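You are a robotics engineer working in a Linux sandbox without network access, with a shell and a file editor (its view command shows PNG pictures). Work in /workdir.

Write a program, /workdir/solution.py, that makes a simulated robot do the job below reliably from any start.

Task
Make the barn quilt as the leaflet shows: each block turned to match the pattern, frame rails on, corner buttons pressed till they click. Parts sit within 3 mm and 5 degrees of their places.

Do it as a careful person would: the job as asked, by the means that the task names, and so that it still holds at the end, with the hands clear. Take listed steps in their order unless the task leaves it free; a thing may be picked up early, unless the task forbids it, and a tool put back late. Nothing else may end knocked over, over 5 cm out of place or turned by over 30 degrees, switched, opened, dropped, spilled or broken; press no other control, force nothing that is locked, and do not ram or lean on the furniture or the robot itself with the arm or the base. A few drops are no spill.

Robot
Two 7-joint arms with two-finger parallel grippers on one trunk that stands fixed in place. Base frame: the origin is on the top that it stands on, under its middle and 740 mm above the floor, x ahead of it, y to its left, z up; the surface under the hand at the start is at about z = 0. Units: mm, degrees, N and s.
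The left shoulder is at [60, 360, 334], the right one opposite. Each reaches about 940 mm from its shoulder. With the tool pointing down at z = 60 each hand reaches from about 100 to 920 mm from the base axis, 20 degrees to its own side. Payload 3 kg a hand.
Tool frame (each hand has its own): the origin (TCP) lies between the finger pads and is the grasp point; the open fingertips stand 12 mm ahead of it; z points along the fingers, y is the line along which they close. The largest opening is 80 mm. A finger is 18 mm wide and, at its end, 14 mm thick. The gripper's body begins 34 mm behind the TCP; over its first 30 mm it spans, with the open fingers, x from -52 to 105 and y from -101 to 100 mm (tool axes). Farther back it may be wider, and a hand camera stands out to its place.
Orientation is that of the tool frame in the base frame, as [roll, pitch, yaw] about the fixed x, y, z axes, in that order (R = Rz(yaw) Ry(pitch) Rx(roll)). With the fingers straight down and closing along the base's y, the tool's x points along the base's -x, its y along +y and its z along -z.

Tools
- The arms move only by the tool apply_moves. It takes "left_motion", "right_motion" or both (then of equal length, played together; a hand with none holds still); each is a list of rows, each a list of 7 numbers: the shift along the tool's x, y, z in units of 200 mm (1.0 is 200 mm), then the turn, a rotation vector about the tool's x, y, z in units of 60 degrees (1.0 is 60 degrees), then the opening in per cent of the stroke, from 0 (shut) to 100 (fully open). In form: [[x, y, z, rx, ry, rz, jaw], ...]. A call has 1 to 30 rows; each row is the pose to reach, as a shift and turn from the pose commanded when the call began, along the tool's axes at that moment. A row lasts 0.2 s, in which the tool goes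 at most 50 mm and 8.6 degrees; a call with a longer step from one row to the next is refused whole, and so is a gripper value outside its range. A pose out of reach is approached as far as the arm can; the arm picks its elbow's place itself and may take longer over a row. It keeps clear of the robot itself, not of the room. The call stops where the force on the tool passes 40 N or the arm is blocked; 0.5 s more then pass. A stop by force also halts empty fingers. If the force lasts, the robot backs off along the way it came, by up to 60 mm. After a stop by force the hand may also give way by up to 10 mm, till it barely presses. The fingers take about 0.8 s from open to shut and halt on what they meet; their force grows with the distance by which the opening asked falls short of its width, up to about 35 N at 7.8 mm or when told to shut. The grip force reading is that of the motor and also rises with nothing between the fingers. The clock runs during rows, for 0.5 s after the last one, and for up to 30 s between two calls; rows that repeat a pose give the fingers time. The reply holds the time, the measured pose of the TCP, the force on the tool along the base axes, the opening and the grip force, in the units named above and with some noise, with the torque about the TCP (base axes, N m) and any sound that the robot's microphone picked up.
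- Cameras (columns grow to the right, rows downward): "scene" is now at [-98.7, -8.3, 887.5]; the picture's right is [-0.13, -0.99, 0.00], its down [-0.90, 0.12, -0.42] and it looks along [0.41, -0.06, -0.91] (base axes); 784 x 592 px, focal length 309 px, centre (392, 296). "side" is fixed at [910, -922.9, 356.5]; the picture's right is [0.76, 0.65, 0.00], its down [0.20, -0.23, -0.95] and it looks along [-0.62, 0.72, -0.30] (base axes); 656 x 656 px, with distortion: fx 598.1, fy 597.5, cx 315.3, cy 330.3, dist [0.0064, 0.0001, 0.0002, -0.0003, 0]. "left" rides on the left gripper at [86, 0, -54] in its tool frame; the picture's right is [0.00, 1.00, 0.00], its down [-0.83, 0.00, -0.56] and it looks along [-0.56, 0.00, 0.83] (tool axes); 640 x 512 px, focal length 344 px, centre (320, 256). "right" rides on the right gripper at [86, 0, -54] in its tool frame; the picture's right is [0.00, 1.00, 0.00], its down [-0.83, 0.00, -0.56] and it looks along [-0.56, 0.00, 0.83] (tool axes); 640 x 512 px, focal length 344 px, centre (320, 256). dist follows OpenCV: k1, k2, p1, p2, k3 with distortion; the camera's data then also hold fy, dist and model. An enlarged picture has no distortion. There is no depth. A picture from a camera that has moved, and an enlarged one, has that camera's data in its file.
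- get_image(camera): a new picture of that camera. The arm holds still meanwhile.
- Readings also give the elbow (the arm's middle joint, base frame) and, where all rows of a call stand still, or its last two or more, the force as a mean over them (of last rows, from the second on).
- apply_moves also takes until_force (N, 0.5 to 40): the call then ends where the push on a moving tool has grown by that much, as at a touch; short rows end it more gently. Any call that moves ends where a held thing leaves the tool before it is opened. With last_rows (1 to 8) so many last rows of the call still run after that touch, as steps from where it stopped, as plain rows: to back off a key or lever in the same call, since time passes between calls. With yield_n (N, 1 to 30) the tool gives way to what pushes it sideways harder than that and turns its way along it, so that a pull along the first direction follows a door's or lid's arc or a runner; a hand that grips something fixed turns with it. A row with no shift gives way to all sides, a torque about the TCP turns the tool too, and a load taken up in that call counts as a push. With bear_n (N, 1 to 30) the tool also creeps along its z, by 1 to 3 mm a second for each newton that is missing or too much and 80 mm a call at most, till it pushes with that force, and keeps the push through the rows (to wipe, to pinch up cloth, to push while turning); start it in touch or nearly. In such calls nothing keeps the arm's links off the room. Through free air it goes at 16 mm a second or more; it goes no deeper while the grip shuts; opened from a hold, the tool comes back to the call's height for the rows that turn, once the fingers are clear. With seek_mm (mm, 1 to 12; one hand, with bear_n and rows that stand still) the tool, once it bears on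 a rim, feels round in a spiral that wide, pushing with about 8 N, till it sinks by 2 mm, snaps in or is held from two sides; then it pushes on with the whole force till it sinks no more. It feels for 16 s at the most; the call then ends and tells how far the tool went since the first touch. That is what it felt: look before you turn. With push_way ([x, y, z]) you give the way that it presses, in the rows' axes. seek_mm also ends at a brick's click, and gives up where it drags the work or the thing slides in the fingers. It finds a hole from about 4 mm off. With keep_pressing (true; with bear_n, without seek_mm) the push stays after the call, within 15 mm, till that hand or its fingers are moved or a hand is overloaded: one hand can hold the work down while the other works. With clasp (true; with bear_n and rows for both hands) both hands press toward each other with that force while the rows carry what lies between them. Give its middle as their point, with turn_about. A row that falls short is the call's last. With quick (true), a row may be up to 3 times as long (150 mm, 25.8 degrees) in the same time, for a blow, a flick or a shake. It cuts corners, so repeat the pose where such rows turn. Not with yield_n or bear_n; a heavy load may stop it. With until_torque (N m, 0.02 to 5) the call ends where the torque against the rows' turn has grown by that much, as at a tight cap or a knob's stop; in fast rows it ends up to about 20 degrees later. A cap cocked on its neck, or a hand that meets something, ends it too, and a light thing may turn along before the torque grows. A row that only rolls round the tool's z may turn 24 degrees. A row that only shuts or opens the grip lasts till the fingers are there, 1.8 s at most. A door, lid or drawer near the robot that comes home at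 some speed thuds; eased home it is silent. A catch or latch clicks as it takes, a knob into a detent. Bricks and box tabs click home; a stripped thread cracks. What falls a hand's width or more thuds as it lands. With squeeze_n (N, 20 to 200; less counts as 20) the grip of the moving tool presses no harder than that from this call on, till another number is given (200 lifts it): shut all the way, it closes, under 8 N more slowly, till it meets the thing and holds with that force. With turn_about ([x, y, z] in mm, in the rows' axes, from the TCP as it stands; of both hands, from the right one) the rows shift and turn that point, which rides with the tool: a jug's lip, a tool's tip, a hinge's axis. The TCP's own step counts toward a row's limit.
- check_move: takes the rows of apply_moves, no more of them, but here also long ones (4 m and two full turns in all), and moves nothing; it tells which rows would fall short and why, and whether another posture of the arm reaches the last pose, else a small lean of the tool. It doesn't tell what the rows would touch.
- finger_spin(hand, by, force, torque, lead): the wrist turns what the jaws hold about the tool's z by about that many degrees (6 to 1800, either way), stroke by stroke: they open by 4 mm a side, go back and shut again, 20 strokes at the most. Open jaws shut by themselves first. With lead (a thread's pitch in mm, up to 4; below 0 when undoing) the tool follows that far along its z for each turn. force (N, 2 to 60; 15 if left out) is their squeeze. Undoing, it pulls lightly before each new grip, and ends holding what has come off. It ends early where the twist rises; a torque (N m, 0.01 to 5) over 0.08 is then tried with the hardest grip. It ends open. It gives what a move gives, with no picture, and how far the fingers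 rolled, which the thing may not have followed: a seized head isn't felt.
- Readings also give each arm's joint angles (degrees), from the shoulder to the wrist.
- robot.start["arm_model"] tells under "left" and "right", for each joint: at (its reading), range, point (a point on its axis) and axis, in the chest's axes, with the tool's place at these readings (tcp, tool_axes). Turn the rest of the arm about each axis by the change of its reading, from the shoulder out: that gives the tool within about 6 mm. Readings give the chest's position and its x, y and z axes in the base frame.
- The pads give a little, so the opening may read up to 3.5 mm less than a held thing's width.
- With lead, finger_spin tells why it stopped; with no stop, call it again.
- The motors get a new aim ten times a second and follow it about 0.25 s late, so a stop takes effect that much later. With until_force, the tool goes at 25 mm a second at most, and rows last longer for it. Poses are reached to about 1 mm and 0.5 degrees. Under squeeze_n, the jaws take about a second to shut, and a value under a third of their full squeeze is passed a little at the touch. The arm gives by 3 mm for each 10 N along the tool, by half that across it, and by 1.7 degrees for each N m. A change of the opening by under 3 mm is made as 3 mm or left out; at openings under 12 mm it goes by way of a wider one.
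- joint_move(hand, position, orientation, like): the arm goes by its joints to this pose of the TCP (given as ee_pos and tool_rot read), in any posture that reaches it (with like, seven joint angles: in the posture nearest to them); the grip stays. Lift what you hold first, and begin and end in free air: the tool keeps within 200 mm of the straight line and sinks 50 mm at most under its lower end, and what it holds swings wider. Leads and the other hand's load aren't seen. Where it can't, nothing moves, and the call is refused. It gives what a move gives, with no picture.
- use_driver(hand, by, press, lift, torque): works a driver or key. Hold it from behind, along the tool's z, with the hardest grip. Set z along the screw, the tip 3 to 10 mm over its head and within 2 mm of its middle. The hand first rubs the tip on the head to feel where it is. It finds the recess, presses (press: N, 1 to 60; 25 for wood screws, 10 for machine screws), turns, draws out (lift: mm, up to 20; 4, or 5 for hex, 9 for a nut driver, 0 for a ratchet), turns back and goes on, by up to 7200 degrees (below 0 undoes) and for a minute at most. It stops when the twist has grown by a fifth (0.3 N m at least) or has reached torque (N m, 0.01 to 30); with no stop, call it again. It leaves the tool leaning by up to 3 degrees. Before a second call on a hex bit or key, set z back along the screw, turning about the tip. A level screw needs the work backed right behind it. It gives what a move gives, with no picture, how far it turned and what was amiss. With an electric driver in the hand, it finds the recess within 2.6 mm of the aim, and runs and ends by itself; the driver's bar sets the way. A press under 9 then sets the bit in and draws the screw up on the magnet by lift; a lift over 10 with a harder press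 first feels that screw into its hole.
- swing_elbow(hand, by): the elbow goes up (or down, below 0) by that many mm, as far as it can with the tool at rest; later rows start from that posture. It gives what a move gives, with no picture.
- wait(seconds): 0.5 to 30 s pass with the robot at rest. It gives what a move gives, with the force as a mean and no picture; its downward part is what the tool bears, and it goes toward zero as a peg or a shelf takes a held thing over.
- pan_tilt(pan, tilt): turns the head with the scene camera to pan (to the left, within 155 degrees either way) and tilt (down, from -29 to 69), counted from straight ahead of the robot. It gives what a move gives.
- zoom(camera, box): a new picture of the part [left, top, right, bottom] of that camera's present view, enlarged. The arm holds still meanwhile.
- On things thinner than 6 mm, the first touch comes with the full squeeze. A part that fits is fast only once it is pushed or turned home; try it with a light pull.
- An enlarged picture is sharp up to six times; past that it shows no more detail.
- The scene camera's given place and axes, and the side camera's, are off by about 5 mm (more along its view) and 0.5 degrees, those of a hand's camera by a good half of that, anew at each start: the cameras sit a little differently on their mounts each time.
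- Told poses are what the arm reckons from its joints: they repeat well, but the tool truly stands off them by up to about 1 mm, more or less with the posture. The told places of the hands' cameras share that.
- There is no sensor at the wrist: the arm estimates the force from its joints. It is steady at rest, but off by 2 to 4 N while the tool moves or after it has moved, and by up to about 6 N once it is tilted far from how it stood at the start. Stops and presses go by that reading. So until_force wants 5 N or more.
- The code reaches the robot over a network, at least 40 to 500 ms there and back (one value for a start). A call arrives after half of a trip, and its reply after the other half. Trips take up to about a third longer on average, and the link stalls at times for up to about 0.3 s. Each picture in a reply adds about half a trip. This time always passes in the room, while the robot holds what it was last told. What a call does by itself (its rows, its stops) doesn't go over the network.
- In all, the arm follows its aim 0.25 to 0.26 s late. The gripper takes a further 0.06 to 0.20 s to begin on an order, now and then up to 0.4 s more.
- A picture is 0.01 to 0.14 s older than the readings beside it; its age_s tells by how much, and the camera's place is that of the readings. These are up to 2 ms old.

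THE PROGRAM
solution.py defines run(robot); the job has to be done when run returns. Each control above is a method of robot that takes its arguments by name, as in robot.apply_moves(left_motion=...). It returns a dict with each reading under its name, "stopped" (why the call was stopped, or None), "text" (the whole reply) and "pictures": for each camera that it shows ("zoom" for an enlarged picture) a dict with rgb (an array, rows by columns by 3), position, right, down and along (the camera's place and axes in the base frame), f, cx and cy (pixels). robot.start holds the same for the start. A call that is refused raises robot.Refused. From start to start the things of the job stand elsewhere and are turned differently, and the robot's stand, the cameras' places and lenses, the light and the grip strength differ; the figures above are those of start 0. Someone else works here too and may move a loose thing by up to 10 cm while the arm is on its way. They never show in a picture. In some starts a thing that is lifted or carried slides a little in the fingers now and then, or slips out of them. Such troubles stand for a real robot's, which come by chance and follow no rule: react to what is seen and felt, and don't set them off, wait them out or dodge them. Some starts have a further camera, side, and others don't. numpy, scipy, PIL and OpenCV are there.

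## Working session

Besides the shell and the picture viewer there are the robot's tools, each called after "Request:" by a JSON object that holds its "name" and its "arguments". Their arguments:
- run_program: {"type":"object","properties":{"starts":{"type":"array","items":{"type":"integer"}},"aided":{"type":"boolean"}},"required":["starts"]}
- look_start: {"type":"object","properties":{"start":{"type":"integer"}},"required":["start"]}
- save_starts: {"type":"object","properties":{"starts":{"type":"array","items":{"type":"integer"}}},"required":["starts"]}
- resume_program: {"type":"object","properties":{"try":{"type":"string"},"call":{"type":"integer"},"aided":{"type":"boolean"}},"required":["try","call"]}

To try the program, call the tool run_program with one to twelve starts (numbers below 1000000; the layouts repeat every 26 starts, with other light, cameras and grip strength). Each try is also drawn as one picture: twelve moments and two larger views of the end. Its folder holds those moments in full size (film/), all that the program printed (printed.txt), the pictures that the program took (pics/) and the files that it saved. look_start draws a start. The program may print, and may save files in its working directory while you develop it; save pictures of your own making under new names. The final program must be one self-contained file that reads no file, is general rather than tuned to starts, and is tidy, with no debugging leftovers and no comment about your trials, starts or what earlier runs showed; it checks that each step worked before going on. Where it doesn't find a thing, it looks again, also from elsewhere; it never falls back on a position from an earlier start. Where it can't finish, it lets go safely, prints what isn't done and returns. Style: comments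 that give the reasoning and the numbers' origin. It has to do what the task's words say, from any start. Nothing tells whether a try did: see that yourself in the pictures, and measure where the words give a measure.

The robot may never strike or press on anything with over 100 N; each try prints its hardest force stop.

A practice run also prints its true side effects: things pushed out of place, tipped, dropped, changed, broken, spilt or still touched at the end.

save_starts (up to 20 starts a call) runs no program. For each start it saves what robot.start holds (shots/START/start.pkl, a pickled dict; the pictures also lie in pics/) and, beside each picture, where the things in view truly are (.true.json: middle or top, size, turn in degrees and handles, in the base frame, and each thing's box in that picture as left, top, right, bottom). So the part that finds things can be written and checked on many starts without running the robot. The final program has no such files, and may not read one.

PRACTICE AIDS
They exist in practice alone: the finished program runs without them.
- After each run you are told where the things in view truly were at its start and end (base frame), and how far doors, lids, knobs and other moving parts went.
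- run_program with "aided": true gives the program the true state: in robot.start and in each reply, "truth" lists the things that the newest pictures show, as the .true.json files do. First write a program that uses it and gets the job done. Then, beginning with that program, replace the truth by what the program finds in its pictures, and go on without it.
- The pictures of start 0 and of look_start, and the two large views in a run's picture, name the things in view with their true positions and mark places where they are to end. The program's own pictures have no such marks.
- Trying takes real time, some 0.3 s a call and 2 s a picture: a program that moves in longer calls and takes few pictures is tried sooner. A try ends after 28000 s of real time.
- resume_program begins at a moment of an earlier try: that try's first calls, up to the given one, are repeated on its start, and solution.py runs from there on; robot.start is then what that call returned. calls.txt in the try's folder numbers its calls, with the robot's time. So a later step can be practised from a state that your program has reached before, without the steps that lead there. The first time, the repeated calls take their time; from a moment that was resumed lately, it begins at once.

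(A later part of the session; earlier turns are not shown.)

Request:
{"name": "run_program", "arguments": {"starts": [0,1,2,4,5,6,7,8,9,10,11,12], "aided": true}}

```text
start 0: the program ran to its end; ended at 14 s after 10 calls; force stops 0; side effects: none; picture: runs/008_start0/film.png
truly, at the start (base frame, mm): quilt backing board middle [338.0, -248.0, 14.0], turned -35.0 degrees; yellow block middle [171.0, -59.0, 10.0], turned -43.0 degrees; blue striped block middle [154.0, -164.0, 10.0], turned 79.0 degrees; blue striped block middle [98.0, 26.0, 10.0], turned -53.0 degrees; blue striped block middle [227.0, 41.0, 10.0], turned 130.0 degrees; blue striped block middle [35.0, -182.0, 10.0], turned -131.0 degrees; red triangle block middle [186.0, 136.0, 10.0], turned 135.0 degrees; red triangle block middle [92.0, -100.0, 10.0], turned -58.0 degrees; red triangle block middle [253.0, -95.0, 10.0], turned -133.0 degrees; red triangle block middle [311.0, -40.0, 10.0], turned 36.0 degrees; green frame rail middle [456.0, -373.0, 10.0], turned 47.0 degrees; green frame rail middle [481.0, -415.0, 10.0], turned 48.0 degrees; green frame rail middle [520.0, -467.0, 10.0], turned 39.0 degrees; green frame rail middle [585.0, -511.0, 10.0], turned 67.0 degrees; white corner button middle [525.0, -229.0, 16.0], turned -39.0 degrees; white corner button middle [577.0, -311.0, 16.0], turned -40.0 degrees
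truly, at the end (base frame, mm): quilt backing board middle [338.0, -248.0, 14.0], turned -35.0 degrees; yellow block middle [171.0, -59.0, 10.0], turned -43.0 degrees; blue striped block middle [154.0, -164.0, 10.0], turned 79.0 degrees; blue striped block middle [98.0, 26.0, 10.0], turned -53.0 degrees; blue striped block middle [227.0, 41.0, 10.0], turned 130.0 degrees; blue striped block middle [35.0, -182.0, 10.0], turned -131.0 degrees; red triangle block middle [186.0, 136.0, 10.0], turned 135.0 degrees; red triangle block middle [92.0, -100.0, 10.0], turned -58.0 degrees; red triangle block middle [253.0, -95.0, 10.0], turned -133.0 degrees; red triangle block middle [311.0, -40.0, 10.0], turned 36.0 degrees; green frame rail middle [456.0, -373.0, 10.0], turned 47.0 degrees; green frame rail middle [481.0, -415.0, 10.0], turned 48.0 degrees; green frame rail middle [520.0, -467.0, 10.0], turned 39.0 degrees; green frame rail middle [585.0, -511.0, 10.0], turned 67.0 degrees; white corner button middle [525.0, -229.0, 16.0], turned -39.0 degrees; white corner button middle [577.0, -311.0, 16.0], turned -40.0 degrees
1798454287.7521214
left go [400. 180. 400.] -> [400.8, 179.3, 400.0] [-179.8, -0.1, 155.2] [30.5, -31.1, -2.3, 139.1, -1.0, 72.2, 4.0] [-0.6, -0.1, 0.2] 80.1 None 3.7
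left jm [301.3 247.5 424.5] -> [302.3, 247.6, 425.0] [-179.8, 0.1, -179.8] [23.9, -55.0, 0.6, 150.0, 0.6, 84.8, 24.4] None 5.3
right go [ 362.5 -564.8  380. ] -> [362.2, -565.0, 380.1] [180.0, 0.0, 180.0] [-35.2, -34.7, 0.9, 144.7, 0.5, 70.0, -34.6] [0.2, 0.7, 0.0] 80.1 None 6.7
right jm [ 255.3 -698.2  388.1] -> [254.9, -698.8, 388.1] [180.0, 0.3, 165.1] [-60.4, -30.0, 0.2, 140.1, 0.3, 69.8, -45.4] None 8.3
right jm [-239.1 -611.   388.1] -> [-238.7, -610.3, 387.7] [179.8, 0.1, 84.8] [-140.3, -30.1, 0.1, 140.1, 0.3, 70.0, -45.1] None 11.6
1798454338.590306 50.83818602561951

start 1: the program ran to its end; ended at 13 s after 10 calls; force stops 0; side effects: none; picture: runs/008_start1/film.png
truly, at the start (base frame, mm): quilt backing board middle [367.0, -204.0, 14.0], turned -39.0 degrees; yellow block middle [158.0, -43.0, 10.0], turned -42.0 degrees; blue striped block middle [147.0, -183.0, 10.0], turned 83.0 degrees; blue striped block middle [119.0, 42.0, 10.0], turned -47.0 degrees; blue striped block middle [211.0, 21.0, 10.0], turned 131.0 degrees; blue striped block middle [30.0, -187.0, 10.0], turned -134.0 degrees; red triangle block middle [168.0, 98.0, 10.0], turned 141.0 degrees; red triangle block middle [79.0, -96.0, 10.0], turned -63.0 degrees; red triangle block middle [212.0, -132.0, 10.0], turned -147.0 degrees; red triangle block middle [260.0, -49.0, 10.0], turned 28.0 degrees; green frame rail middle [379.0, -422.0, 10.0], turned 62.0 degrees; green frame rail middle [487.0, -407.0, 10.0], turned 46.0 degrees; green frame rail middle [489.0, -470.0, 10.0], turned 50.0 degrees; green frame rail middle [556.0, -545.0, 10.0], turned 35.0 degrees; white corner button middle [491.0, -285.0, 16.0], turned -34.0 degrees; white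 corner button middle [600.0, -252.0, 16.0], turned -36.0 degrees
truly, at the end (base frame, mm): quilt backing board middle [367.0, -204.0, 14.0], turned -39.0 degrees; yellow block middle [158.0, -43.0, 10.0], turned -42.0 degrees; blue striped block middle [147.0, -183.0, 10.0], turned 83.0 degrees; blue striped block middle [119.0, 42.0, 10.0], turned -47.0 degrees; blue striped block middle [211.0, 21.0, 10.0], turned 131.0 degrees; blue striped block middle [30.0, -187.0, 10.0], turned -134.0 degrees; red triangle block middle [168.0, 98.0, 10.0], turned 141.0 degrees; red triangle block middle [79.0, -96.0, 10.0], turned -63.0 degrees; red triangle block middle [212.0, -132.0, 10.0], turned -147.0 degrees; red triangle block middle [260.0, -49.0, 10.0], turned 28.0 degrees; green frame rail middle [379.0, -422.0, 10.0], turned 62.0 degrees; green frame rail middle [487.0, -407.0, 10.0], turned 46.0 degrees; green frame rail middle [489.0, -470.0, 10.0], turned 50.0 degrees; green frame rail middle [556.0, -545.0, 10.0], turned 35.0 degrees; white corner button middle [491.0, -285.0, 16.0], turned -34.0 degrees; white corner button middle [600.0, -252.0, 16.0], turned -36.0 degrees
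1798454284.764695
left go [400. 180. 400.] -> [399.3, 180.5, 399.6] [179.9, 0.1, 155.0] [33.9, -31.7, -5.0, 139.5, -2.9, 72.1, 5.5] [0.3, -2.2, 0.9] 80.0 None 2.7
left jm [301.3 247.5 424.5] -> [301.1, 247.3, 424.4] [-180.0, 0.1, -179.7] [25.7, -55.1, -0.4, 150.1, -0.4, 84.9, 25.8] None 4.2
right go [ 378.8 -460.8  380. ] -> [378.8, -460.5, 379.9] [-180.0, 0.0, -180.0] [-20.0, -40.9, 2.1, 148.9, 1.5, 72.0, -18.9] [-0.2, -0.7, -0.8] 80.0 None 5.5
right jm [ 255.3 -698.2  388.1] -> [254.8, -698.2, 387.9] [179.8, 0.0, 165.2] [-60.0, -29.9, -0.1, 139.9, 0.1, 70.2, -45.4] None 7.6
right jm [-239.1 -611.   388.1] -> [-239.4, -610.6, 387.9] [179.7, 0.0, 85.1] [-140.0, -29.9, -0.1, 139.9, 0.2, 70.2, -45.2] None 10.7
1798454332.897954 48.133259773254395

start 2: the program ran to its end; ended at 12 s after 10 calls; force stops 0; side effects: none; picture: runs/008_start2/film.png
truly, at the start (base frame, mm): quilt backing board middle [246.0, -206.0, 14.0], turned -70.0 degrees; yellow block middle [303.0, 64.0, 10.0], turned -78.0 degrees; blue striped block middle [143.0, -30.0, 10.0], turned -7.0 degrees; blue striped block middle [285.0, 153.0, 10.0], turned -109.0 degrees; blue striped block middle [438.0, 59.0, 10.0], turned 119.0 degrees; blue striped block middle [120.0, 74.0, 10.0], turned 154.0 degrees; red triangle block middle [370.0, 146.0, 10.0], turned 114.0 degrees; red triangle block middle [208.0, 44.0, 10.0], turned -90.0 degrees; red triangle block middle [245.0, -31.0, 10.0], turned 163.0 degrees; red triangle block middle [337.0, -13.0, 10.0], turned -22.0 degrees; green frame rail middle [263.0, -374.0, 10.0], turned 7.0 degrees; green frame rail middle [257.0, -437.0, 10.0], turned 3.0 degrees; green frame rail middle [238.0, -498.0, 10.0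], turned 4.0 degrees; green frame rail middle [248.0, -571.0, 10.0], turned 2.0 degrees; white corner button middle [417.0, -359.0, 16.0], turned -88.0 degrees; white corner button middle [436.0, -434.0, 16.0], turned -109.0 degrees
truly, at the end (base frame, mm): quilt backing board middle [246.0, -206.0, 14.0], turned -70.0 degrees; yellow block middle [303.0, 64.0, 10.0], turned -78.0 degrees; blue striped block middle [143.0, -30.0, 10.0], turned -7.0 degrees; blue striped block middle [285.0, 153.0, 10.0], turned -109.0 degrees; blue striped block middle [438.0, 59.0, 10.0], turned 119.0 degrees; blue striped block middle [120.0, 74.0, 10.0], turned 154.0 degrees; red triangle block middle [370.0, 146.0, 10.0], turned 114.0 degrees; red triangle block middle [208.0, 44.0, 10.0], turned -90.0 degrees; red triangle block middle [245.0, -31.0, 10.0], turned 163.0 degrees; red triangle block middle [337.0, -13.0, 10.0], turned -22.0 degrees; green frame rail middle [263.0, -374.0, 10.0], turned 7.0 degrees; green frame rail middle [257.0, -437.0, 10.0], turned 3.0 degrees; green frame rail middle [238.0, -498.0, 10.0], turned 4.0 degrees; green frame rail middle [248.0, -571.0, 10.0], turned 2.0 degrees; white corner button middle [417.0, -359.0, 16.0], turned -88.0 degrees; white corner button middle [436.0, -434.0, 16.0], turned -109.0 degrees
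1798454233.7310483
left go [400. 180. 400.] -> [399.9, 180.2, 400.0] [-180.0, 0.0, 155.0] [34.1, -31.5, -5.2, 139.3, -2.9, 72.1, 5.6] [-0.3, -2.9, 1.2] 80.1 None 2.3
left jm [301.3 247.5 424.5] -> [301.2, 247.3, 424.5] [-179.7, 0.1, -179.9] [25.9, -55.2, -0.7, 150.1, -0.4, 84.8, 25.6] None 3.7
right go [ 311.1 -420.8  380. ] -> [310.9, -420.9, 380.9] [180.0, 0.1, -180.0] [7.1, -60.0, -15.5, 157.2, -13.5, 82.0, 1.1] [0.2, 0.3, -3.2] 80.1 None 4.7
right jm [ 255.3 -698.2  388.1] -> [254.7, -698.4, 388.6] [179.9, -0.1, 165.0] [-60.2, -29.9, 0.2, 139.9, 0.0, 70.2, -45.2] None 7.3
right jm [-239.1 -611.   388.1] -> [-239.6, -610.5, 388.2] [180.0, 0.2, 85.0] [-141.1, -30.1, 0.8, 140.1, 0.6, 69.8, -45.6] None 10.3
1798454292.320479 58.58943176269531

start 4: the program ran to its end; ended at 12 s after 10 calls; force stops 0; side effects: none; picture: runs/008_start4/film.png
truly, at the start (base frame, mm): quilt backing board middle [240.0, -89.0, 14.0], turned -93.0 degrees; yellow block middle [297.0, 169.0, 10.0], turned -83.0 degrees; blue striped block middle [177.0, 67.0, 10.0], turned 26.0 degrees; blue striped block middle [286.0, 286.0, 10.0], turned -112.0 degrees; blue striped block middle [445.0, 164.0, 10.0], turned 90.0 degrees; blue striped block middle [85.0, 108.0, 10.0], turned 163.0 degrees; red triangle block middle [469.0, 246.0, 10.0], turned 99.0 degrees; red triangle block middle [158.0, 187.0, 10.0], turned -82.0 degrees; red triangle block middle [294.0, 89.0, 10.0], turned 178.0 degrees; red triangle block middle [406.0, 85.0, 10.0], turned 7.0 degrees; green frame rail middle [261.0, -270.0, 10.0], turned 13.0 degrees; green frame rail middle [241.0, -329.0, 10.0], turned -2.0 degrees; green frame rail middle [252.0, -397.0, 10.0], turned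 -7.0 degrees; green frame rail middle [260.0, -466.0, 10.0], turned -14.0 degrees; white corner button middle [413.0, -232.0, 16.0], turned -123.0 degrees; white corner button middle [413.0, -317.0, 16.0], turned -58.0 degrees
truly, at the end (base frame, mm): quilt backing board middle [240.0, -89.0, 14.0], turned -93.0 degrees; yellow block middle [297.0, 169.0, 10.0], turned -83.0 degrees; blue striped block middle [177.0, 67.0, 10.0], turned 26.0 degrees; blue striped block middle [286.0, 286.0, 10.0], turned -112.0 degrees; blue striped block middle [445.0, 164.0, 10.0], turned 90.0 degrees; blue striped block middle [85.0, 108.0, 10.0], turned 163.0 degrees; red triangle block middle [469.0, 246.0, 10.0], turned 99.0 degrees; red triangle block middle [158.0, 187.0, 10.0], turned -82.0 degrees; red triangle block middle [294.0, 89.0, 10.0], turned 178.0 degrees; red triangle block middle [406.0, 85.0, 10.0], turned 7.0 degrees; green frame rail middle [261.0, -270.0, 10.0], turned 13.0 degrees; green frame rail middle [241.0, -329.0, 10.0], turned -2.0 degrees; green frame rail middle [252.0, -397.0, 10.0], turned -7.0 degrees; green frame rail middle [260.0, -466.0, 10.0], turned -14.0 degrees; white corner button middle [413.0, -232.0, 16.0], turned -123.0 degrees; white corner button middle [413.0, -317.0, 16.0], turned -58.0 degrees
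1798454220.0799677
left go [400. 180. 400.] -> [399.4, 180.4, 399.3] [-179.9, 0.4, 154.9] [25.5, -31.7, 2.0, 139.8, 1.2, 71.6, 1.7] [2.2, -0.3, -0.1] 80.0 None 2.4
left jm [301.3 247.5 424.5] -> [301.0, 247.7, 424.3] [179.9, 0.1, -180.0] [25.6, -55.1, -0.3, 150.1, -0.4, 85.0, 25.4] None 3.9
right go [ 418.7 -380.7  380. ] -> [418.9, -380.5, 379.8] [-179.9, 0.1, -180.0] [-4.8, -35.9, 1.4, 145.5, 0.8, 70.2, -4.0] [-0.9, 0.7, 0.9] 80.0 None 4.8
right jm [ 255.3 -698.2  388.1] -> [254.8, -698.5, 387.7] [-179.9, 0.2, 165.0] [-60.0, -30.1, -0.1, 140.2, 0.0, 69.8, -45.1] None 7.2
right jm [-239.1 -611.   388.1] -> [-240.0, -611.1, 388.0] [-180.0, 0.2, 84.8] [-140.5, -30.0, 0.3, 140.0, 0.3, 69.8, -45.2] None 10.3
1798454281.5540032 61.47403621673584

start 5: the program ran to its end; ended at 17 s after 10 calls; force stops 0; side effects: none; picture: runs/008_start5/film.png
truly, at the start (base frame, mm): quilt backing board middle [301.0, -247.0, 14.0], turned -46.0 degrees; yellow block middle [184.0, -35.0, 10.0], turned -40.0 degrees; blue striped block middle [158.0, -174.0, 10.0], turned 53.0 degrees; blue striped block middle [85.0, 42.0, 10.0], turned -62.0 degrees; blue striped block middle [224.0, 26.0, 10.0], turned 124.0 degrees; blue striped block middle [20.0, -159.0, 10.0], turned -109.0 degrees; red triangle block middle [202.0, 144.0, 10.0], turned 168.0 degrees; red triangle block middle [75.0, -65.0, 10.0], turned -28.0 degrees; red triangle block middle [207.0, -123.0, 10.0], turned -131.0 degrees; red triangle block middle [299.0, -28.0, 10.0], turned 41.0 degrees; green frame rail middle [401.0, -391.0, 10.0], turned 68.0 degrees; green frame rail middle [493.0, -412.0, 10.0], turned 49.0 degrees; green frame rail middle [529.0, -448.0, 10.0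], turned 42.0 degrees; green frame rail middle [578.0, -524.0, 10.0], turned 52.0 degrees; white corner button middle [454.0, -184.0, 16.0], turned -20.0 degrees; white corner button middle [523.0, -274.0, 16.0], turned -68.0 degrees
truly, at the end (base frame, mm): quilt backing board middle [301.0, -247.0, 14.0], turned -46.0 degrees; yellow block middle [184.0, -35.0, 10.0], turned -40.0 degrees; blue striped block middle [158.0, -174.0, 10.0], turned 53.0 degrees; blue striped block middle [85.0, 42.0, 10.0], turned -62.0 degrees; blue striped block middle [224.0, 26.0, 10.0], turned 124.0 degrees; blue striped block middle [20.0, -159.0, 10.0], turned -109.0 degrees; red triangle block middle [202.0, 144.0, 10.0], turned 168.0 degrees; red triangle block middle [75.0, -65.0, 10.0], turned -28.0 degrees; red triangle block middle [207.0, -123.0, 10.0], turned -131.0 degrees; red triangle block middle [299.0, -28.0, 10.0], turned 41.0 degrees; green frame rail middle [401.0, -391.0, 10.0], turned 68.0 degrees; green frame rail middle [493.0, -412.0, 10.0], turned 49.0 degrees; green frame rail middle [529.0, -448.0, 10.0], turned 42.0 degrees; green frame rail middle [578.0, -524.0, 10.0], turned 52.0 degrees; white corner button middle [454.0, -184.0, 16.0], turned -20.0 degrees; white corner button middle [523.0, -274.0, 16.0], turned -68.0 degrees
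1798454173.2735536
left go [400. 180. 400.] -> [399.8, 180.3, 399.4] [-179.8, 0.0, 154.9] [29.0, -31.4, -1.0, 139.5, -0.4, 71.9, 3.2] [-0.8, 0.1, 0.3] 80.1 None 4.1
left jm [301.3 247.5 424.5] -> [301.4, 247.9, 424.2] [179.9, 0.0, -179.9] [25.5, -55.0, -0.3, 150.1, -0.4, 85.0, 25.4] None 5.8
right go [ 356.5 -505.6  380. ] -> [356.0, -505.0, 380.3] [180.0, 0.0, 180.0] [-25.7, -41.9, -0.4, 149.5, -0.3, 72.4, -25.8] [0.0, 0.0, 0.1] 80.1 None 7.2
right jm [ 255.3 -698.2  388.1] -> [254.9, -698.5, 387.7] [-180.0, 0.2, 164.8] [-60.1, -30.0, -0.1, 140.1, 0.1, 69.8, -45.0] None 9.4
right jm [-239.1 -611.   388.1] -> [-239.4, -610.8, 388.2] [179.7, 0.3, 84.9] [-140.5, -30.0, 0.2, 140.0, 0.6, 70.0, -45.4] None 12.9
1798454249.1179724 75.8444197177887

start 6: the program ran to its end; ended at 15 s after 10 calls; force stops 0; side effects: none; picture: runs/008_start6/film.png
truly, at the start (base frame, mm): quilt backing board middle [256.0, -210.0, 14.0], turned -88.0 degrees; yellow block middle [288.0, 48.0, 10.0], turned -80.0 degrees; blue striped block middle [120.0, -40.0, 10.0], turned 17.0 degrees; blue striped block middle [307.0, 158.0, 10.0], turned -105.0 degrees; blue striped block middle [386.0, 54.0, 10.0], turned 112.0 degrees; blue striped block middle [182.0, 179.0, 10.0], turned -175.0 degrees; red triangle block middle [391.0, 174.0, 10.0], turned 117.0 degrees; red triangle block middle [178.0, 80.0, 10.0], turned -86.0 degrees; red triangle block middle [292.0, -28.0, 10.0], turned 177.0 degrees; red triangle block middle [392.0, -42.0, 10.0], turned -27.0 degrees; green frame rail middle [224.0, -360.0, 10.0], turned -1.0 degrees; green frame rail middle [195.0, -435.0, 10.0], turned -4.0 degrees; green frame rail middle [256.0, -484.0, 10.0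], turned -3.0 degrees; green frame rail middle [243.0, -562.0, 10.0], turned 2.0 degrees; white corner button middle [419.0, -394.0, 16.0], turned -70.0 degrees; white corner button middle [371.0, -344.0, 16.0], turned -73.0 degrees
truly, at the end (base frame, mm): quilt backing board middle [256.0, -210.0, 14.0], turned -88.0 degrees; yellow block middle [288.0, 48.0, 10.0], turned -80.0 degrees; blue striped block middle [120.0, -40.0, 10.0], turned 17.0 degrees; blue striped block middle [307.0, 158.0, 10.0], turned -105.0 degrees; blue striped block middle [386.0, 54.0, 10.0], turned 112.0 degrees; blue striped block middle [182.0, 179.0, 10.0], turned -175.0 degrees; red triangle block middle [391.0, 174.0, 10.0], turned 117.0 degrees; red triangle block middle [178.0, 80.0, 10.0], turned -86.0 degrees; red triangle block middle [292.0, -28.0, 10.0], turned 177.0 degrees; red triangle block middle [392.0, -42.0, 10.0], turned -27.0 degrees; green frame rail middle [224.0, -360.0, 10.0], turned -1.0 degrees; green frame rail middle [195.0, -435.0, 10.0], turned -4.0 degrees; green frame rail middle [256.0, -484.0, 10.0], turned -3.0 degrees; green frame rail middle [243.0, -562.0, 10.0], turned 2.0 degrees; white corner button middle [419.0, -394.0, 16.0], turned -70.0 degrees; white corner button middle [371.0, -344.0, 16.0], turned -73.0 degrees
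1798454171.7739701
left go [400. 180. 400.] -> [399.2, 180.4, 399.4] [-179.7, 0.1, 154.7] [34.8, -31.8, -5.9, 139.5, -2.9, 72.0, 5.3] [-0.4, 1.1, -1.6] 80.0 None 3.3
left jm [301.3 247.5 424.5] -> [300.8, 248.3, 424.8] [-179.9, 0.1, 180.0] [26.4, -55.2, -1.0, 150.1, -0.8, 85.0, 25.8] None 5.0
right go [ 349.4 -453.6  380. ] -> [348.9, -453.7, 380.1] [180.0, 0.1, 180.0] [-15.9, -47.4, -1.7, 152.7, -1.3, 74.6, -16.7] [2.4, 0.2, 1.3] 80.0 None 6.1
right jm [ 255.3 -698.2  388.1] -> [254.5, -698.5, 387.9] [179.9, -0.1, 165.1] [-60.1, -29.9, 0.0, 139.9, 0.0, 70.1, -45.2] None 8.5
right jm [-239.1 -611.   388.1] -> [-239.5, -610.6, 388.0] [179.9, 0.3, 85.1] [-140.0, -30.0, -0.1, 140.1, 0.2, 69.9, -45.4] None 11.8
1798454242.4953258 70.72135663032532

start 7: the program ran to its end; ended at 12 s after 10 calls; force stops 0; side effects: none; picture: runs/008_start7/film.png
truly, at the start (base frame, mm): quilt backing board middle [294.0, -103.0, 14.0], turned -81.0 degrees; yellow block middle [287.0, 142.0, 10.0], turned -97.0 degrees; blue striped block middle [160.0, 75.0, 10.0], turned 7.0 degrees; blue striped block middle [310.0, 288.0, 10.0], turned -88.0 degrees; blue striped block middle [382.0, 154.0, 10.0], turned 65.0 degrees; blue striped block middle [168.0, 269.0, 10.0], turned -137.0 degrees; red triangle block middle [472.0, 238.0, 10.0], turned 88.0 degrees; red triangle block middle [114.0, 153.0, 10.0], turned -120.0 degrees; red triangle block middle [294.0, 56.0, 10.0], turned -173.0 degrees; red triangle block middle [458.0, 68.0, 10.0], turned 12.0 degrees; green frame rail middle [242.0, -279.0, 10.0], turned 2.0 degrees; green frame rail middle [223.0, -336.0, 10.0], turned -9.0 degrees; green frame rail middle [250.0, -390.0, 10.0],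 turned 0.0 degrees; green frame rail middle [246.0, -472.0, 10.0], turned 2.0 degrees; white corner button middle [385.0, -263.0, 16.0], turned -68.0 degrees; white corner button middle [431.0, -291.0, 16.0], turned -104.0 degrees
truly, at the end (base frame, mm): quilt backing board middle [294.0, -103.0, 14.0], turned -81.0 degrees; yellow block middle [287.0, 142.0, 10.0], turned -97.0 degrees; blue striped block middle [160.0, 75.0, 10.0], turned 7.0 degrees; blue striped block middle [310.0, 288.0, 10.0], turned -88.0 degrees; blue striped block middle [382.0, 154.0, 10.0], turned 65.0 degrees; blue striped block middle [168.0, 269.0, 10.0], turned -137.0 degrees; red triangle block middle [472.0, 238.0, 10.0], turned 88.0 degrees; red triangle block middle [114.0, 153.0, 10.0], turned -120.0 degrees; red triangle block middle [294.0, 56.0, 10.0], turned -173.0 degrees; red triangle block middle [458.0, 68.0, 10.0], turned 12.0 degrees; green frame rail middle [242.0, -279.0, 10.0], turned 2.0 degrees; green frame rail middle [223.0, -336.0, 10.0], turned -9.0 degrees; green frame rail middle [250.0, -390.0, 10.0], turned 0.0 degrees; green frame rail middle [246.0, -472.0, 10.0], turned 2.0 degrees; white corner button middle [385.0, -263.0, 16.0], turned -68.0 degrees; white corner button middle [431.0, -291.0, 16.0], turned -104.0 degrees
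1798454174.1917858
left go [400. 180. 400.] -> [400.2, 179.7, 400.6] [179.9, 0.2, 155.1] [26.9, -31.5, 0.9, 139.4, 0.4, 71.9, 2.6] [1.6, -1.3, -0.7] 80.0 None 3.0
left jm [301.3 247.5 424.5] -> [301.6, 246.9, 424.6] [-179.9, 0.0, 179.9] [25.7, -54.9, -0.5, 149.9, -0.3, 84.9, 25.4] None 4.4
right go [ 479.1 -470.8  380. ] -> [479.1, -470.6, 379.7] [-179.9, 0.1, -179.9] [-15.2, -21.8, 0.3, 134.4, 0.1, 67.3, -14.9] [-2.8, 0.2, -0.9] 80.0 None 5.4
right jm [ 255.3 -698.2  388.1] -> [254.7, -698.0, 388.3] [-179.9, 0.0, 164.9] [-60.3, -30.1, 0.2, 140.0, 0.0, 70.0, -44.9] None 7.6
right jm [-239.1 -611.   388.1] -> [-239.6, -610.8, 387.9] [-179.9, 0.2, 85.0] [-140.5, -30.0, 0.4, 140.1, 0.3, 69.8, -45.3] None 10.7
1798454232.2258089 58.03402352333069

start 8: the program ran to its end; ended at 13 s after 10 calls; force stops 0; side effects: none; picture: runs/008_start8/film.png
truly, at the start (base frame, mm): quilt backing board middle [300.0, -243.0, 14.0], turned -43.0 degrees; yellow block middle [170.0, -34.0, 10.0], turned -28.0 degrees; blue striped block middle [148.0, -191.0, 10.0], turned 49.0 degrees; blue striped block middle [106.0, 53.0, 10.0], turned -55.0 degrees; blue striped block middle [232.0, 33.0, 10.0], turned 109.0 degrees; blue striped block middle [-17.0, -106.0, 10.0], turned -162.0 degrees; red triangle block middle [272.0, 149.0, 10.0], turned 149.0 degrees; red triangle block middle [105.0, -82.0, 10.0], turned -23.0 degrees; red triangle block middle [222.0, -103.0, 10.0], turned -122.0 degrees; red triangle block middle [310.0, -14.0, 10.0], turned 24.0 degrees; green frame rail middle [359.0, -431.0, 10.0], turned 61.0 degrees; green frame rail middle [479.0, -415.0, 10.0], turned 38.0 degrees; green frame rail middle [492.0, -494.0,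 10.0], turned 40.0 degrees; green frame rail middle [548.0, -547.0, 10.0], turned 39.0 degrees; white corner button middle [578.0, -258.0, 16.0], turned -72.0 degrees; white corner button middle [472.0, -345.0, 16.0], turned -80.0 degrees
truly, at the end (base frame, mm): quilt backing board middle [300.0, -243.0, 14.0], turned -43.0 degrees; yellow block middle [170.0, -34.0, 10.0], turned -28.0 degrees; blue striped block middle [148.0, -191.0, 10.0], turned 49.0 degrees; blue striped block middle [106.0, 53.0, 10.0], turned -55.0 degrees; blue striped block middle [232.0, 33.0, 10.0], turned 109.0 degrees; blue striped block middle [-17.0, -106.0, 10.0], turned -162.0 degrees; red triangle block middle [272.0, 149.0, 10.0], turned 149.0 degrees; red triangle block middle [105.0, -82.0, 10.0], turned -23.0 degrees; red triangle block middle [222.0, -103.0, 10.0], turned -122.0 degrees; red triangle block middle [310.0, -14.0, 10.0], turned 24.0 degrees; green frame rail middle [359.0, -431.0, 10.0], turned 61.0 degrees; green frame rail middle [479.0, -415.0, 10.0], turned 38.0 degrees; green frame rail middle [492.0, -494.0, 10.0], turned 40.0 degrees; green frame rail middle [548.0, -547.0, 10.0], turned 39.0 degrees; white corner button middle [578.0, -258.0, 16.0], turned -72.0 degrees; white corner button middle [472.0, -345.0, 16.0], turned -80.0 degrees
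1798454170.839856
left go [400. 180. 400.] -> [400.2, 178.9, 400.6] [179.8, 0.0, 155.1] [32.4, -31.3, -3.6, 139.1, -2.2, 72.2, 5.1] [0.5, -0.1, 0.7] 80.1 None 3.4
left jm [301.3 247.5 424.5] -> [301.2, 247.2, 424.7] [-180.0, 0.1, -179.9] [24.5, -55.0, 0.4, 150.0, 0.3, 84.9, 24.8] None 4.9
right go [ 400.2 -511.1  380. ] -> [399.7, -510.8, 380.4] [-180.0, 0.1, -180.0] [-24.2, -33.5, 0.2, 143.8, 0.1, 69.6, -24.0] [-0.9, 1.0, -0.9] 80.1 None 6.0
right jm [ 255.3 -698.2  388.1] -> [254.8, -698.5, 387.8] [180.0, -0.1, 164.9] [-60.2, -29.9, 0.1, 140.0, -0.1, 70.0, -45.0] None 7.8
right jm [-239.1 -611.   388.1] -> [-238.8, -610.9, 387.7] [-179.8, 0.1, 85.2] [-140.2, -30.2, 0.2, 140.3, 0.0, 69.7, -45.3] None 10.9
1798454231.929578 61.089723110198975

start 9: the program ran to its end; ended at 16 s after 10 calls; force stops 0; side effects: none; picture: runs/008_start9/film.png
truly, at the start (base frame, mm): quilt backing board middle [367.0, -203.0, 14.0], turned -40.0 degrees; yellow block middle [175.0, -29.0, 10.0], turned -30.0 degrees; blue striped block middle [115.0, -210.0, 10.0], turned 19.0 degrees; blue striped block middle [88.0, 31.0, 10.0], turned -45.0 degrees; blue striped block middle [243.0, 59.0, 10.0], turned 135.0 degrees; blue striped block middle [15.0, -167.0, 10.0], turned -166.0 degrees; red triangle block middle [260.0, 166.0, 10.0], turned 103.0 degrees; red triangle block middle [65.0, -100.0, 10.0], turned -23.0 degrees; red triangle block middle [236.0, -96.0, 10.0], turned -150.0 degrees; red triangle block middle [296.0, 19.0, 10.0], turned 41.0 degrees; green frame rail middle [392.0, -402.0, 10.0], turned 31.0 degrees; green frame rail middle [456.0, -442.0, 10.0], turned 46.0 degrees; green frame rail middle [487.0, -477.0, 10.0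], turned 40.0 degrees; green frame rail middle [498.0, -582.0, 10.0], turned 16.0 degrees; white corner button middle [477.0, -291.0, 16.0], turned -52.0 degrees; white corner button middle [566.0, -402.0, 16.0], turned -17.0 degrees
truly, at the end (base frame, mm): quilt backing board middle [367.0, -203.0, 14.0], turned -40.0 degrees; yellow block middle [175.0, -29.0, 10.0], turned -30.0 degrees; blue striped block middle [115.0, -210.0, 10.0], turned 19.0 degrees; blue striped block middle [88.0, 31.0, 10.0], turned -45.0 degrees; blue striped block middle [243.0, 59.0, 10.0], turned 135.0 degrees; blue striped block middle [15.0, -167.0, 10.0], turned -166.0 degrees; red triangle block middle [260.0, 166.0, 10.0], turned 103.0 degrees; red triangle block middle [65.0, -100.0, 10.0], turned -23.0 degrees; red triangle block middle [236.0, -96.0, 10.0], turned -150.0 degrees; red triangle block middle [296.0, 19.0, 10.0], turned 41.0 degrees; green frame rail middle [392.0, -402.0, 10.0], turned 31.0 degrees; green frame rail middle [456.0, -442.0, 10.0], turned 46.0 degrees; green frame rail middle [487.0, -477.0, 10.0], turned 40.0 degrees; green frame rail middle [498.0, -582.0, 10.0], turned 16.0 degrees; white corner button middle [477.0, -291.0, 16.0], turned -52.0 degrees; white corner button middle [566.0, -402.0, 16.0], turned -17.0 degrees
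1798454286.3062599
left go [400. 180. 400.] -> [400.4, 179.8, 399.7] [-180.0, -0.1, 155.2] [34.0, -31.3, -5.2, 139.2, -2.8, 72.2, 5.7] [1.0, -1.7, -1.0] 80.0 None 3.7
left jm [301.3 247.5 424.5] -> [302.0, 247.3, 424.8] [179.9, 0.0, 180.0] [25.9, -54.8, -0.6, 149.8, -0.5, 85.0, 25.6] None 5.5
right go [ 391.8 -545.7  380. ] -> [391.0, -545.4, 380.8] [-180.0, 0.0, 179.9] [-29.1, -31.9, -0.1, 142.5, -0.1, 69.4, -29.1] [-1.4, 0.3, -0.8] 80.0 None 6.8
right jm [ 255.3 -698.2  388.1] -> [255.6, -697.6, 388.7] [-179.9, 0.1, 165.3] [-60.2, -30.1, 0.3, 140.1, 0.1, 70.0, -45.4] None 9.5
right jm [-239.1 -611.   388.1] -> [-238.5, -610.0, 388.0] [179.8, 0.2, 85.1] [-140.5, -30.2, 0.3, 140.2, 0.5, 70.0, -45.5] None 12.9
1798454341.507768 55.20150899887085

start 10: the program ran to its end; ended at 12 s after 10 calls; force stops 0; side effects: none; picture: runs/008_start10/film.png
truly, at the start (base frame, mm): quilt backing board middle [240.0, -201.0, 14.0], turned -79.0 degrees; yellow block middle [293.0, 57.0, 10.0], turned -85.0 degrees; blue striped block middle [203.0, -26.0, 10.0], turned -15.0 degrees; blue striped block middle [288.0, 134.0, 10.0], turned -88.0 degrees; blue striped block middle [401.0, 60.0, 10.0], turned 100.0 degrees; blue striped block middle [203.0, 156.0, 10.0], turned -170.0 degrees; red triangle block middle [481.0, 148.0, 10.0], turned 55.0 degrees; red triangle block middle [140.0, 63.0, 10.0], turned -110.0 degrees; red triangle block middle [290.0, -31.0, 10.0], turned 161.0 degrees; red triangle block middle [409.0, -111.0, 10.0], turned -29.0 degrees; green frame rail middle [264.0, -374.0, 10.0], turned 0.0 degrees; green frame rail middle [190.0, -426.0, 10.0], turned 10.0 degrees; green frame rail middle [239.0, -496.0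, 10.0], turned 3.0 degrees; green frame rail middle [221.0, -583.0, 10.0], turned -21.0 degrees; white corner button middle [302.0, -431.0, 16.0], turned -56.0 degrees; white corner button middle [421.0, -362.0, 16.0], turned -65.0 degrees
truly, at the end (base frame, mm): quilt backing board middle [240.0, -201.0, 14.0], turned -79.0 degrees; yellow block middle [293.0, 57.0, 10.0], turned -85.0 degrees; blue striped block middle [203.0, -26.0, 10.0], turned -15.0 degrees; blue striped block middle [288.0, 134.0, 10.0], turned -88.0 degrees; blue striped block middle [401.0, 60.0, 10.0], turned 100.0 degrees; blue striped block middle [203.0, 156.0, 10.0], turned -170.0 degrees; red triangle block middle [481.0, 148.0, 10.0], turned 55.0 degrees; red triangle block middle [140.0, 63.0, 10.0], turned -110.0 degrees; red triangle block middle [290.0, -31.0, 10.0], turned 161.0 degrees; red triangle block middle [409.0, -111.0, 10.0], turned -29.0 degrees; green frame rail middle [264.0, -374.0, 10.0], turned 0.0 degrees; green frame rail middle [190.0, -426.0, 10.0], turned 10.0 degrees; green frame rail middle [239.0, -496.0, 10.0], turned 3.0 degrees; green frame rail middle [221.0, -583.0, 10.0], turned -21.0 degrees; white corner button middle [302.0, -431.0, 16.0], turned -56.0 degrees; white corner button middle [421.0, -362.0, 16.0], turned -65.0 degrees
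1798454298.5115669
left go [400. 180. 400.] -> [400.7, 179.3, 400.4] [-179.9, 0.2, 155.0] [28.7, -31.3, -0.7, 139.3, -0.3, 71.8, 3.3] [0.1, -0.4, -2.0] 79.9 None 3.1
left jm [301.3 247.5 424.5] -> [301.6, 246.9, 424.8] [-179.9, 0.1, 179.9] [25.5, -55.0, -0.3, 150.0, -0.2, 84.9, 25.2] None 4.5
right go [ 435.8 -511.3  380. ] -> [435.8, -510.9, 380.6] [-180.0, 0.1, -180.0] [-21.6, -27.2, -0.3, 138.9, -0.1, 68.2, -21.8] [-1.9, -0.7, -3.0] 79.9 None 5.4
right jm [ 255.3 -698.2  388.1] -> [255.2, -698.7, 387.6] [179.8, 0.1, 164.8] [-60.0, -29.9, -0.1, 139.9, 0.2, 70.0, -45.0] None 7.4
right jm [-239.1 -611.   388.1] -> [-239.2, -610.6, 388.1] [-179.8, 0.2, 84.9] [-139.8, -30.2, -0.2, 140.2, -0.1, 69.7, -44.8] None 10.4
1798454342.0111454 43.499579429626465

start 11: the program ran to its end; ended at 14 s after 10 calls; force stops 0; side effects: none; picture: runs/008_start11/film.png
truly, at the start (base frame, mm): quilt backing board middle [260.0, -252.0, 14.0], turned -79.0 degrees; yellow block middle [317.0, 21.0, 10.0], turned -89.0 degrees; blue striped block middle [144.0, -79.0, 10.0], turned 12.0 degrees; blue striped block middle [287.0, 111.0, 10.0], turned -100.0 degrees; blue striped block middle [408.0, 14.0, 10.0], turned 105.0 degrees; blue striped block middle [91.0, 57.0, 10.0], turned -169.0 degrees; red triangle block middle [395.0, 94.0, 10.0], turned 69.0 degrees; red triangle block middle [169.0, 2.0, 10.0], turned -82.0 degrees; red triangle block middle [277.0, -86.0, 10.0], turned -173.0 degrees; red triangle block middle [367.0, -84.0, 10.0], turned 4.0 degrees; green frame rail middle [212.0, -423.0, 10.0], turned -13.0 degrees; green frame rail middle [172.0, -483.0, 10.0], turned -1.0 degrees; green frame rail middle [229.0, -546.0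, 10.0], turned -5.0 degrees; green frame rail middle [219.0, -645.0, 10.0], turned 19.0 degrees; white corner button middle [441.0, -310.0, 16.0], turned -100.0 degrees; white corner button middle [437.0, -435.0, 16.0], turned -73.0 degrees
truly, at the end (base frame, mm): quilt backing board middle [260.0, -252.0, 14.0], turned -79.0 degrees; yellow block middle [317.0, 21.0, 10.0], turned -89.0 degrees; blue striped block middle [144.0, -79.0, 10.0], turned 12.0 degrees; blue striped block middle [287.0, 111.0, 10.0], turned -100.0 degrees; blue striped block middle [408.0, 14.0, 10.0], turned 105.0 degrees; blue striped block middle [91.0, 57.0, 10.0], turned -169.0 degrees; red triangle block middle [395.0, 94.0, 10.0], turned 69.0 degrees; red triangle block middle [169.0, 2.0, 10.0], turned -82.0 degrees; red triangle block middle [277.0, -86.0, 10.0], turned -173.0 degrees; red triangle block middle [367.0, -84.0, 10.0], turned 4.0 degrees; green frame rail middle [212.0, -423.0, 10.0], turned -13.0 degrees; green frame rail middle [172.0, -483.0, 10.0], turned -1.0 degrees; green frame rail middle [229.0, -546.0, 10.0], turned -5.0 degrees; green frame rail middle [219.0, -645.0, 10.0], turned 19.0 degrees; white corner button middle [441.0, -310.0, 16.0], turned -100.0 degrees; white corner button middle [437.0, -435.0, 16.0], turned -73.0 degrees
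1798454219.8859355
left go [400. 180. 400.] -> [399.4, 180.3, 399.4] [-179.9, 0.3, 155.0] [34.1, -31.8, -5.2, 139.7, -2.8, 71.8, 5.5] [0.7, 2.2, -0.5] 80.1 None 3.5
left jm [301.3 247.5 424.5] -> [301.3, 248.1, 424.8] [180.0, 0.0, 179.9] [25.9, -55.1, -0.7, 150.0, -0.5, 85.0, 25.5] None 5.0
right go [ 303.9 -424.2  380. ] -> [303.4, -424.3, 380.2] [-180.0, 0.0, 180.0] [6.1, -61.4, -15.5, 157.8, -13.6, 82.8, 0.3] [0.4, 2.1, -1.0] 80.1 None 6.0
right jm [ 255.3 -698.2  388.1] -> [254.9, -698.8, 387.8] [179.8, -0.1, 165.3] [-60.0, -29.8, -0.1, 139.8, 0.0, 70.2, -45.4] None 8.8
right jm [-239.1 -611.   388.1] -> [-239.3, -610.7, 387.8] [-180.0, 0.1, 85.0] [-139.6, -30.0, -0.4, 140.1, -0.2, 69.9, -44.9] None 12.0
1798454291.084551 71.19861674308777

start 12: the program ran to its end; ended at 12 s after 10 calls; force stops 0; side effects: none; picture: runs/008_start12/film.png
truly, at the start (base frame, mm): quilt backing board middle [311.0, -252.0, 14.0], turned -27.0 degrees; yellow block middle [175.0, -43.0, 10.0], turned -33.0 degrees; blue striped block middle [142.0, -178.0, 10.0], turned 35.0 degrees; blue striped block middle [112.0, 20.0, 10.0], turned -63.0 degrees; blue striped block middle [347.0, 57.0, 10.0], turned 106.0 degrees; blue striped block middle [24.0, -160.0, 10.0], turned -96.0 degrees; red triangle block middle [161.0, 109.0, 10.0], turned 158.0 degrees; red triangle block middle [117.0, -96.0, 10.0], turned -53.0 degrees; red triangle block middle [227.0, -94.0, 10.0], turned -141.0 degrees; red triangle block middle [262.0, -17.0, 10.0], turned 68.0 degrees; green frame rail middle [443.0, -355.0, 10.0], turned 50.0 degrees; green frame rail middle [444.0, -447.0, 10.0], turned 52.0 degrees; green frame rail middle [514.0, -474.0,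 10.0], turned 37.0 degrees; green frame rail middle [602.0, -499.0, 10.0], turned 70.0 degrees; white corner button middle [522.0, -341.0, 16.0], turned -41.0 degrees; white corner button middle [528.0, -214.0, 16.0], turned -48.0 degrees
truly, at the end (base frame, mm): quilt backing board middle [311.0, -252.0, 14.0], turned -27.0 degrees; yellow block middle [175.0, -43.0, 10.0], turned -33.0 degrees; blue striped block middle [142.0, -178.0, 10.0], turned 35.0 degrees; blue striped block middle [112.0, 20.0, 10.0], turned -63.0 degrees; blue striped block middle [347.0, 57.0, 10.0], turned 106.0 degrees; blue striped block middle [24.0, -160.0, 10.0], turned -96.0 degrees; red triangle block middle [161.0, 109.0, 10.0], turned 158.0 degrees; red triangle block middle [117.0, -96.0, 10.0], turned -53.0 degrees; red triangle block middle [227.0, -94.0, 10.0], turned -141.0 degrees; red triangle block middle [262.0, -17.0, 10.0], turned 68.0 degrees; green frame rail middle [443.0, -355.0, 10.0], turned 50.0 degrees; green frame rail middle [444.0, -447.0, 10.0], turned 52.0 degrees; green frame rail middle [514.0, -474.0, 10.0], turned 37.0 degrees; green frame rail middle [602.0, -499.0, 10.0], turned 70.0 degrees; white corner button middle [522.0, -341.0, 16.0], turned -41.0 degrees; white corner button middle [528.0, -214.0, 16.0], turned -48.0 degrees
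1798454221.3979006
left go [400. 180. 400.] -> [400.5, 179.8, 399.8] [-180.0, 0.0, 154.9] [31.8, -31.3, -3.3, 139.2, -1.8, 72.0, 4.5] [0.2, 0.4, -0.7] 80.1 None 2.7
left jm [301.3 247.5 424.5] -> [301.5, 247.4, 424.4] [-179.9, 0.1, -180.0] [25.2, -55.0, -0.2, 150.1, -0.1, 84.8, 25.1] None 4.1
right go [ 440.1 -479.3  380. ] -> [439.8, -479.0, 380.0] [-179.9, 0.0, 180.0] [-16.7, -28.4, -0.6, 139.9, -0.4, 68.4, -17.1] [-0.2, -0.7, 0.2] 80.1 None 4.9
right jm [ 255.3 -698.2  388.1] -> [254.9, -698.4, 388.3] [-179.9, 0.0, 164.9] [-60.4, -30.1, 0.3, 140.0, 0.1, 69.9, -45.1] None 7.0
right jm [-239.1 -611.   388.1] -> [-239.3, -610.9, 388.0] [-180.0, -0.1, 84.8] [-139.9, -29.9, -0.1, 139.9, -0.1, 70.1, -44.7] None 10.1
1798454280.5071807 59.10928130149841
```

```bash
cd /workdir; for d in runs/0{08,09,1?}_*; do echo $d $(head -1 $d/printed.txt) $(tail -1 $d/printed.txt) $(grep -c refused $d/printed.txt); done
```

```text
runs/008_start0 1798454287.7521214 1798454338.590306 50.83818602561951 0
runs/008_start1 1798454284.764695 1798454332.897954 48.133259773254395 0
runs/008_start10 1798454298.5115669 1798454342.0111454 43.499579429626465 0
runs/008_start11 1798454219.8859355 1798454291.084551 71.19861674308777 0
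runs/008_start12 1798454221.3979006 1798454280.5071807 59.10928130149841 0
runs/008_start2 1798454233.7310483 1798454292.320479 58.58943176269531 0
runs/008_start4 1798454220.0799677 1798454281.5540032 61.47403621673584 0
runs/008_start5 1798454173.2735536 1798454249.1179724 75.8444197177887 0
runs/008_start6 1798454171.7739701 1798454242.4953258 70.72135663032532 0
runs/008_start7 1798454174.1917858 1798454232.2258089 58.03402352333069 0
runs/008_start8 1798454170.839856 1798454231.929578 61.089723110198975 0
runs/008_start9 1798454286.3062599 1798454341.507768 55.20150899887085 0
runs/009_*
runs/01?_*head: cannot open 'runs/009_*/printed.txt' for reading: No such file or directory
tail: cannot open 'runs/009_*/printed.txt' for reading: No such file or directory
grep: runs/009_*/printed.txt: No such file or directory
head: cannot open 'runs/01?_*/printed.txt' for reading: No such file or directory
tail: cannot open 'runs/01?_*/printed.txt' for reading: No such file or directory
grep: runs/01?_*/printed.txt: No such file or directory
```

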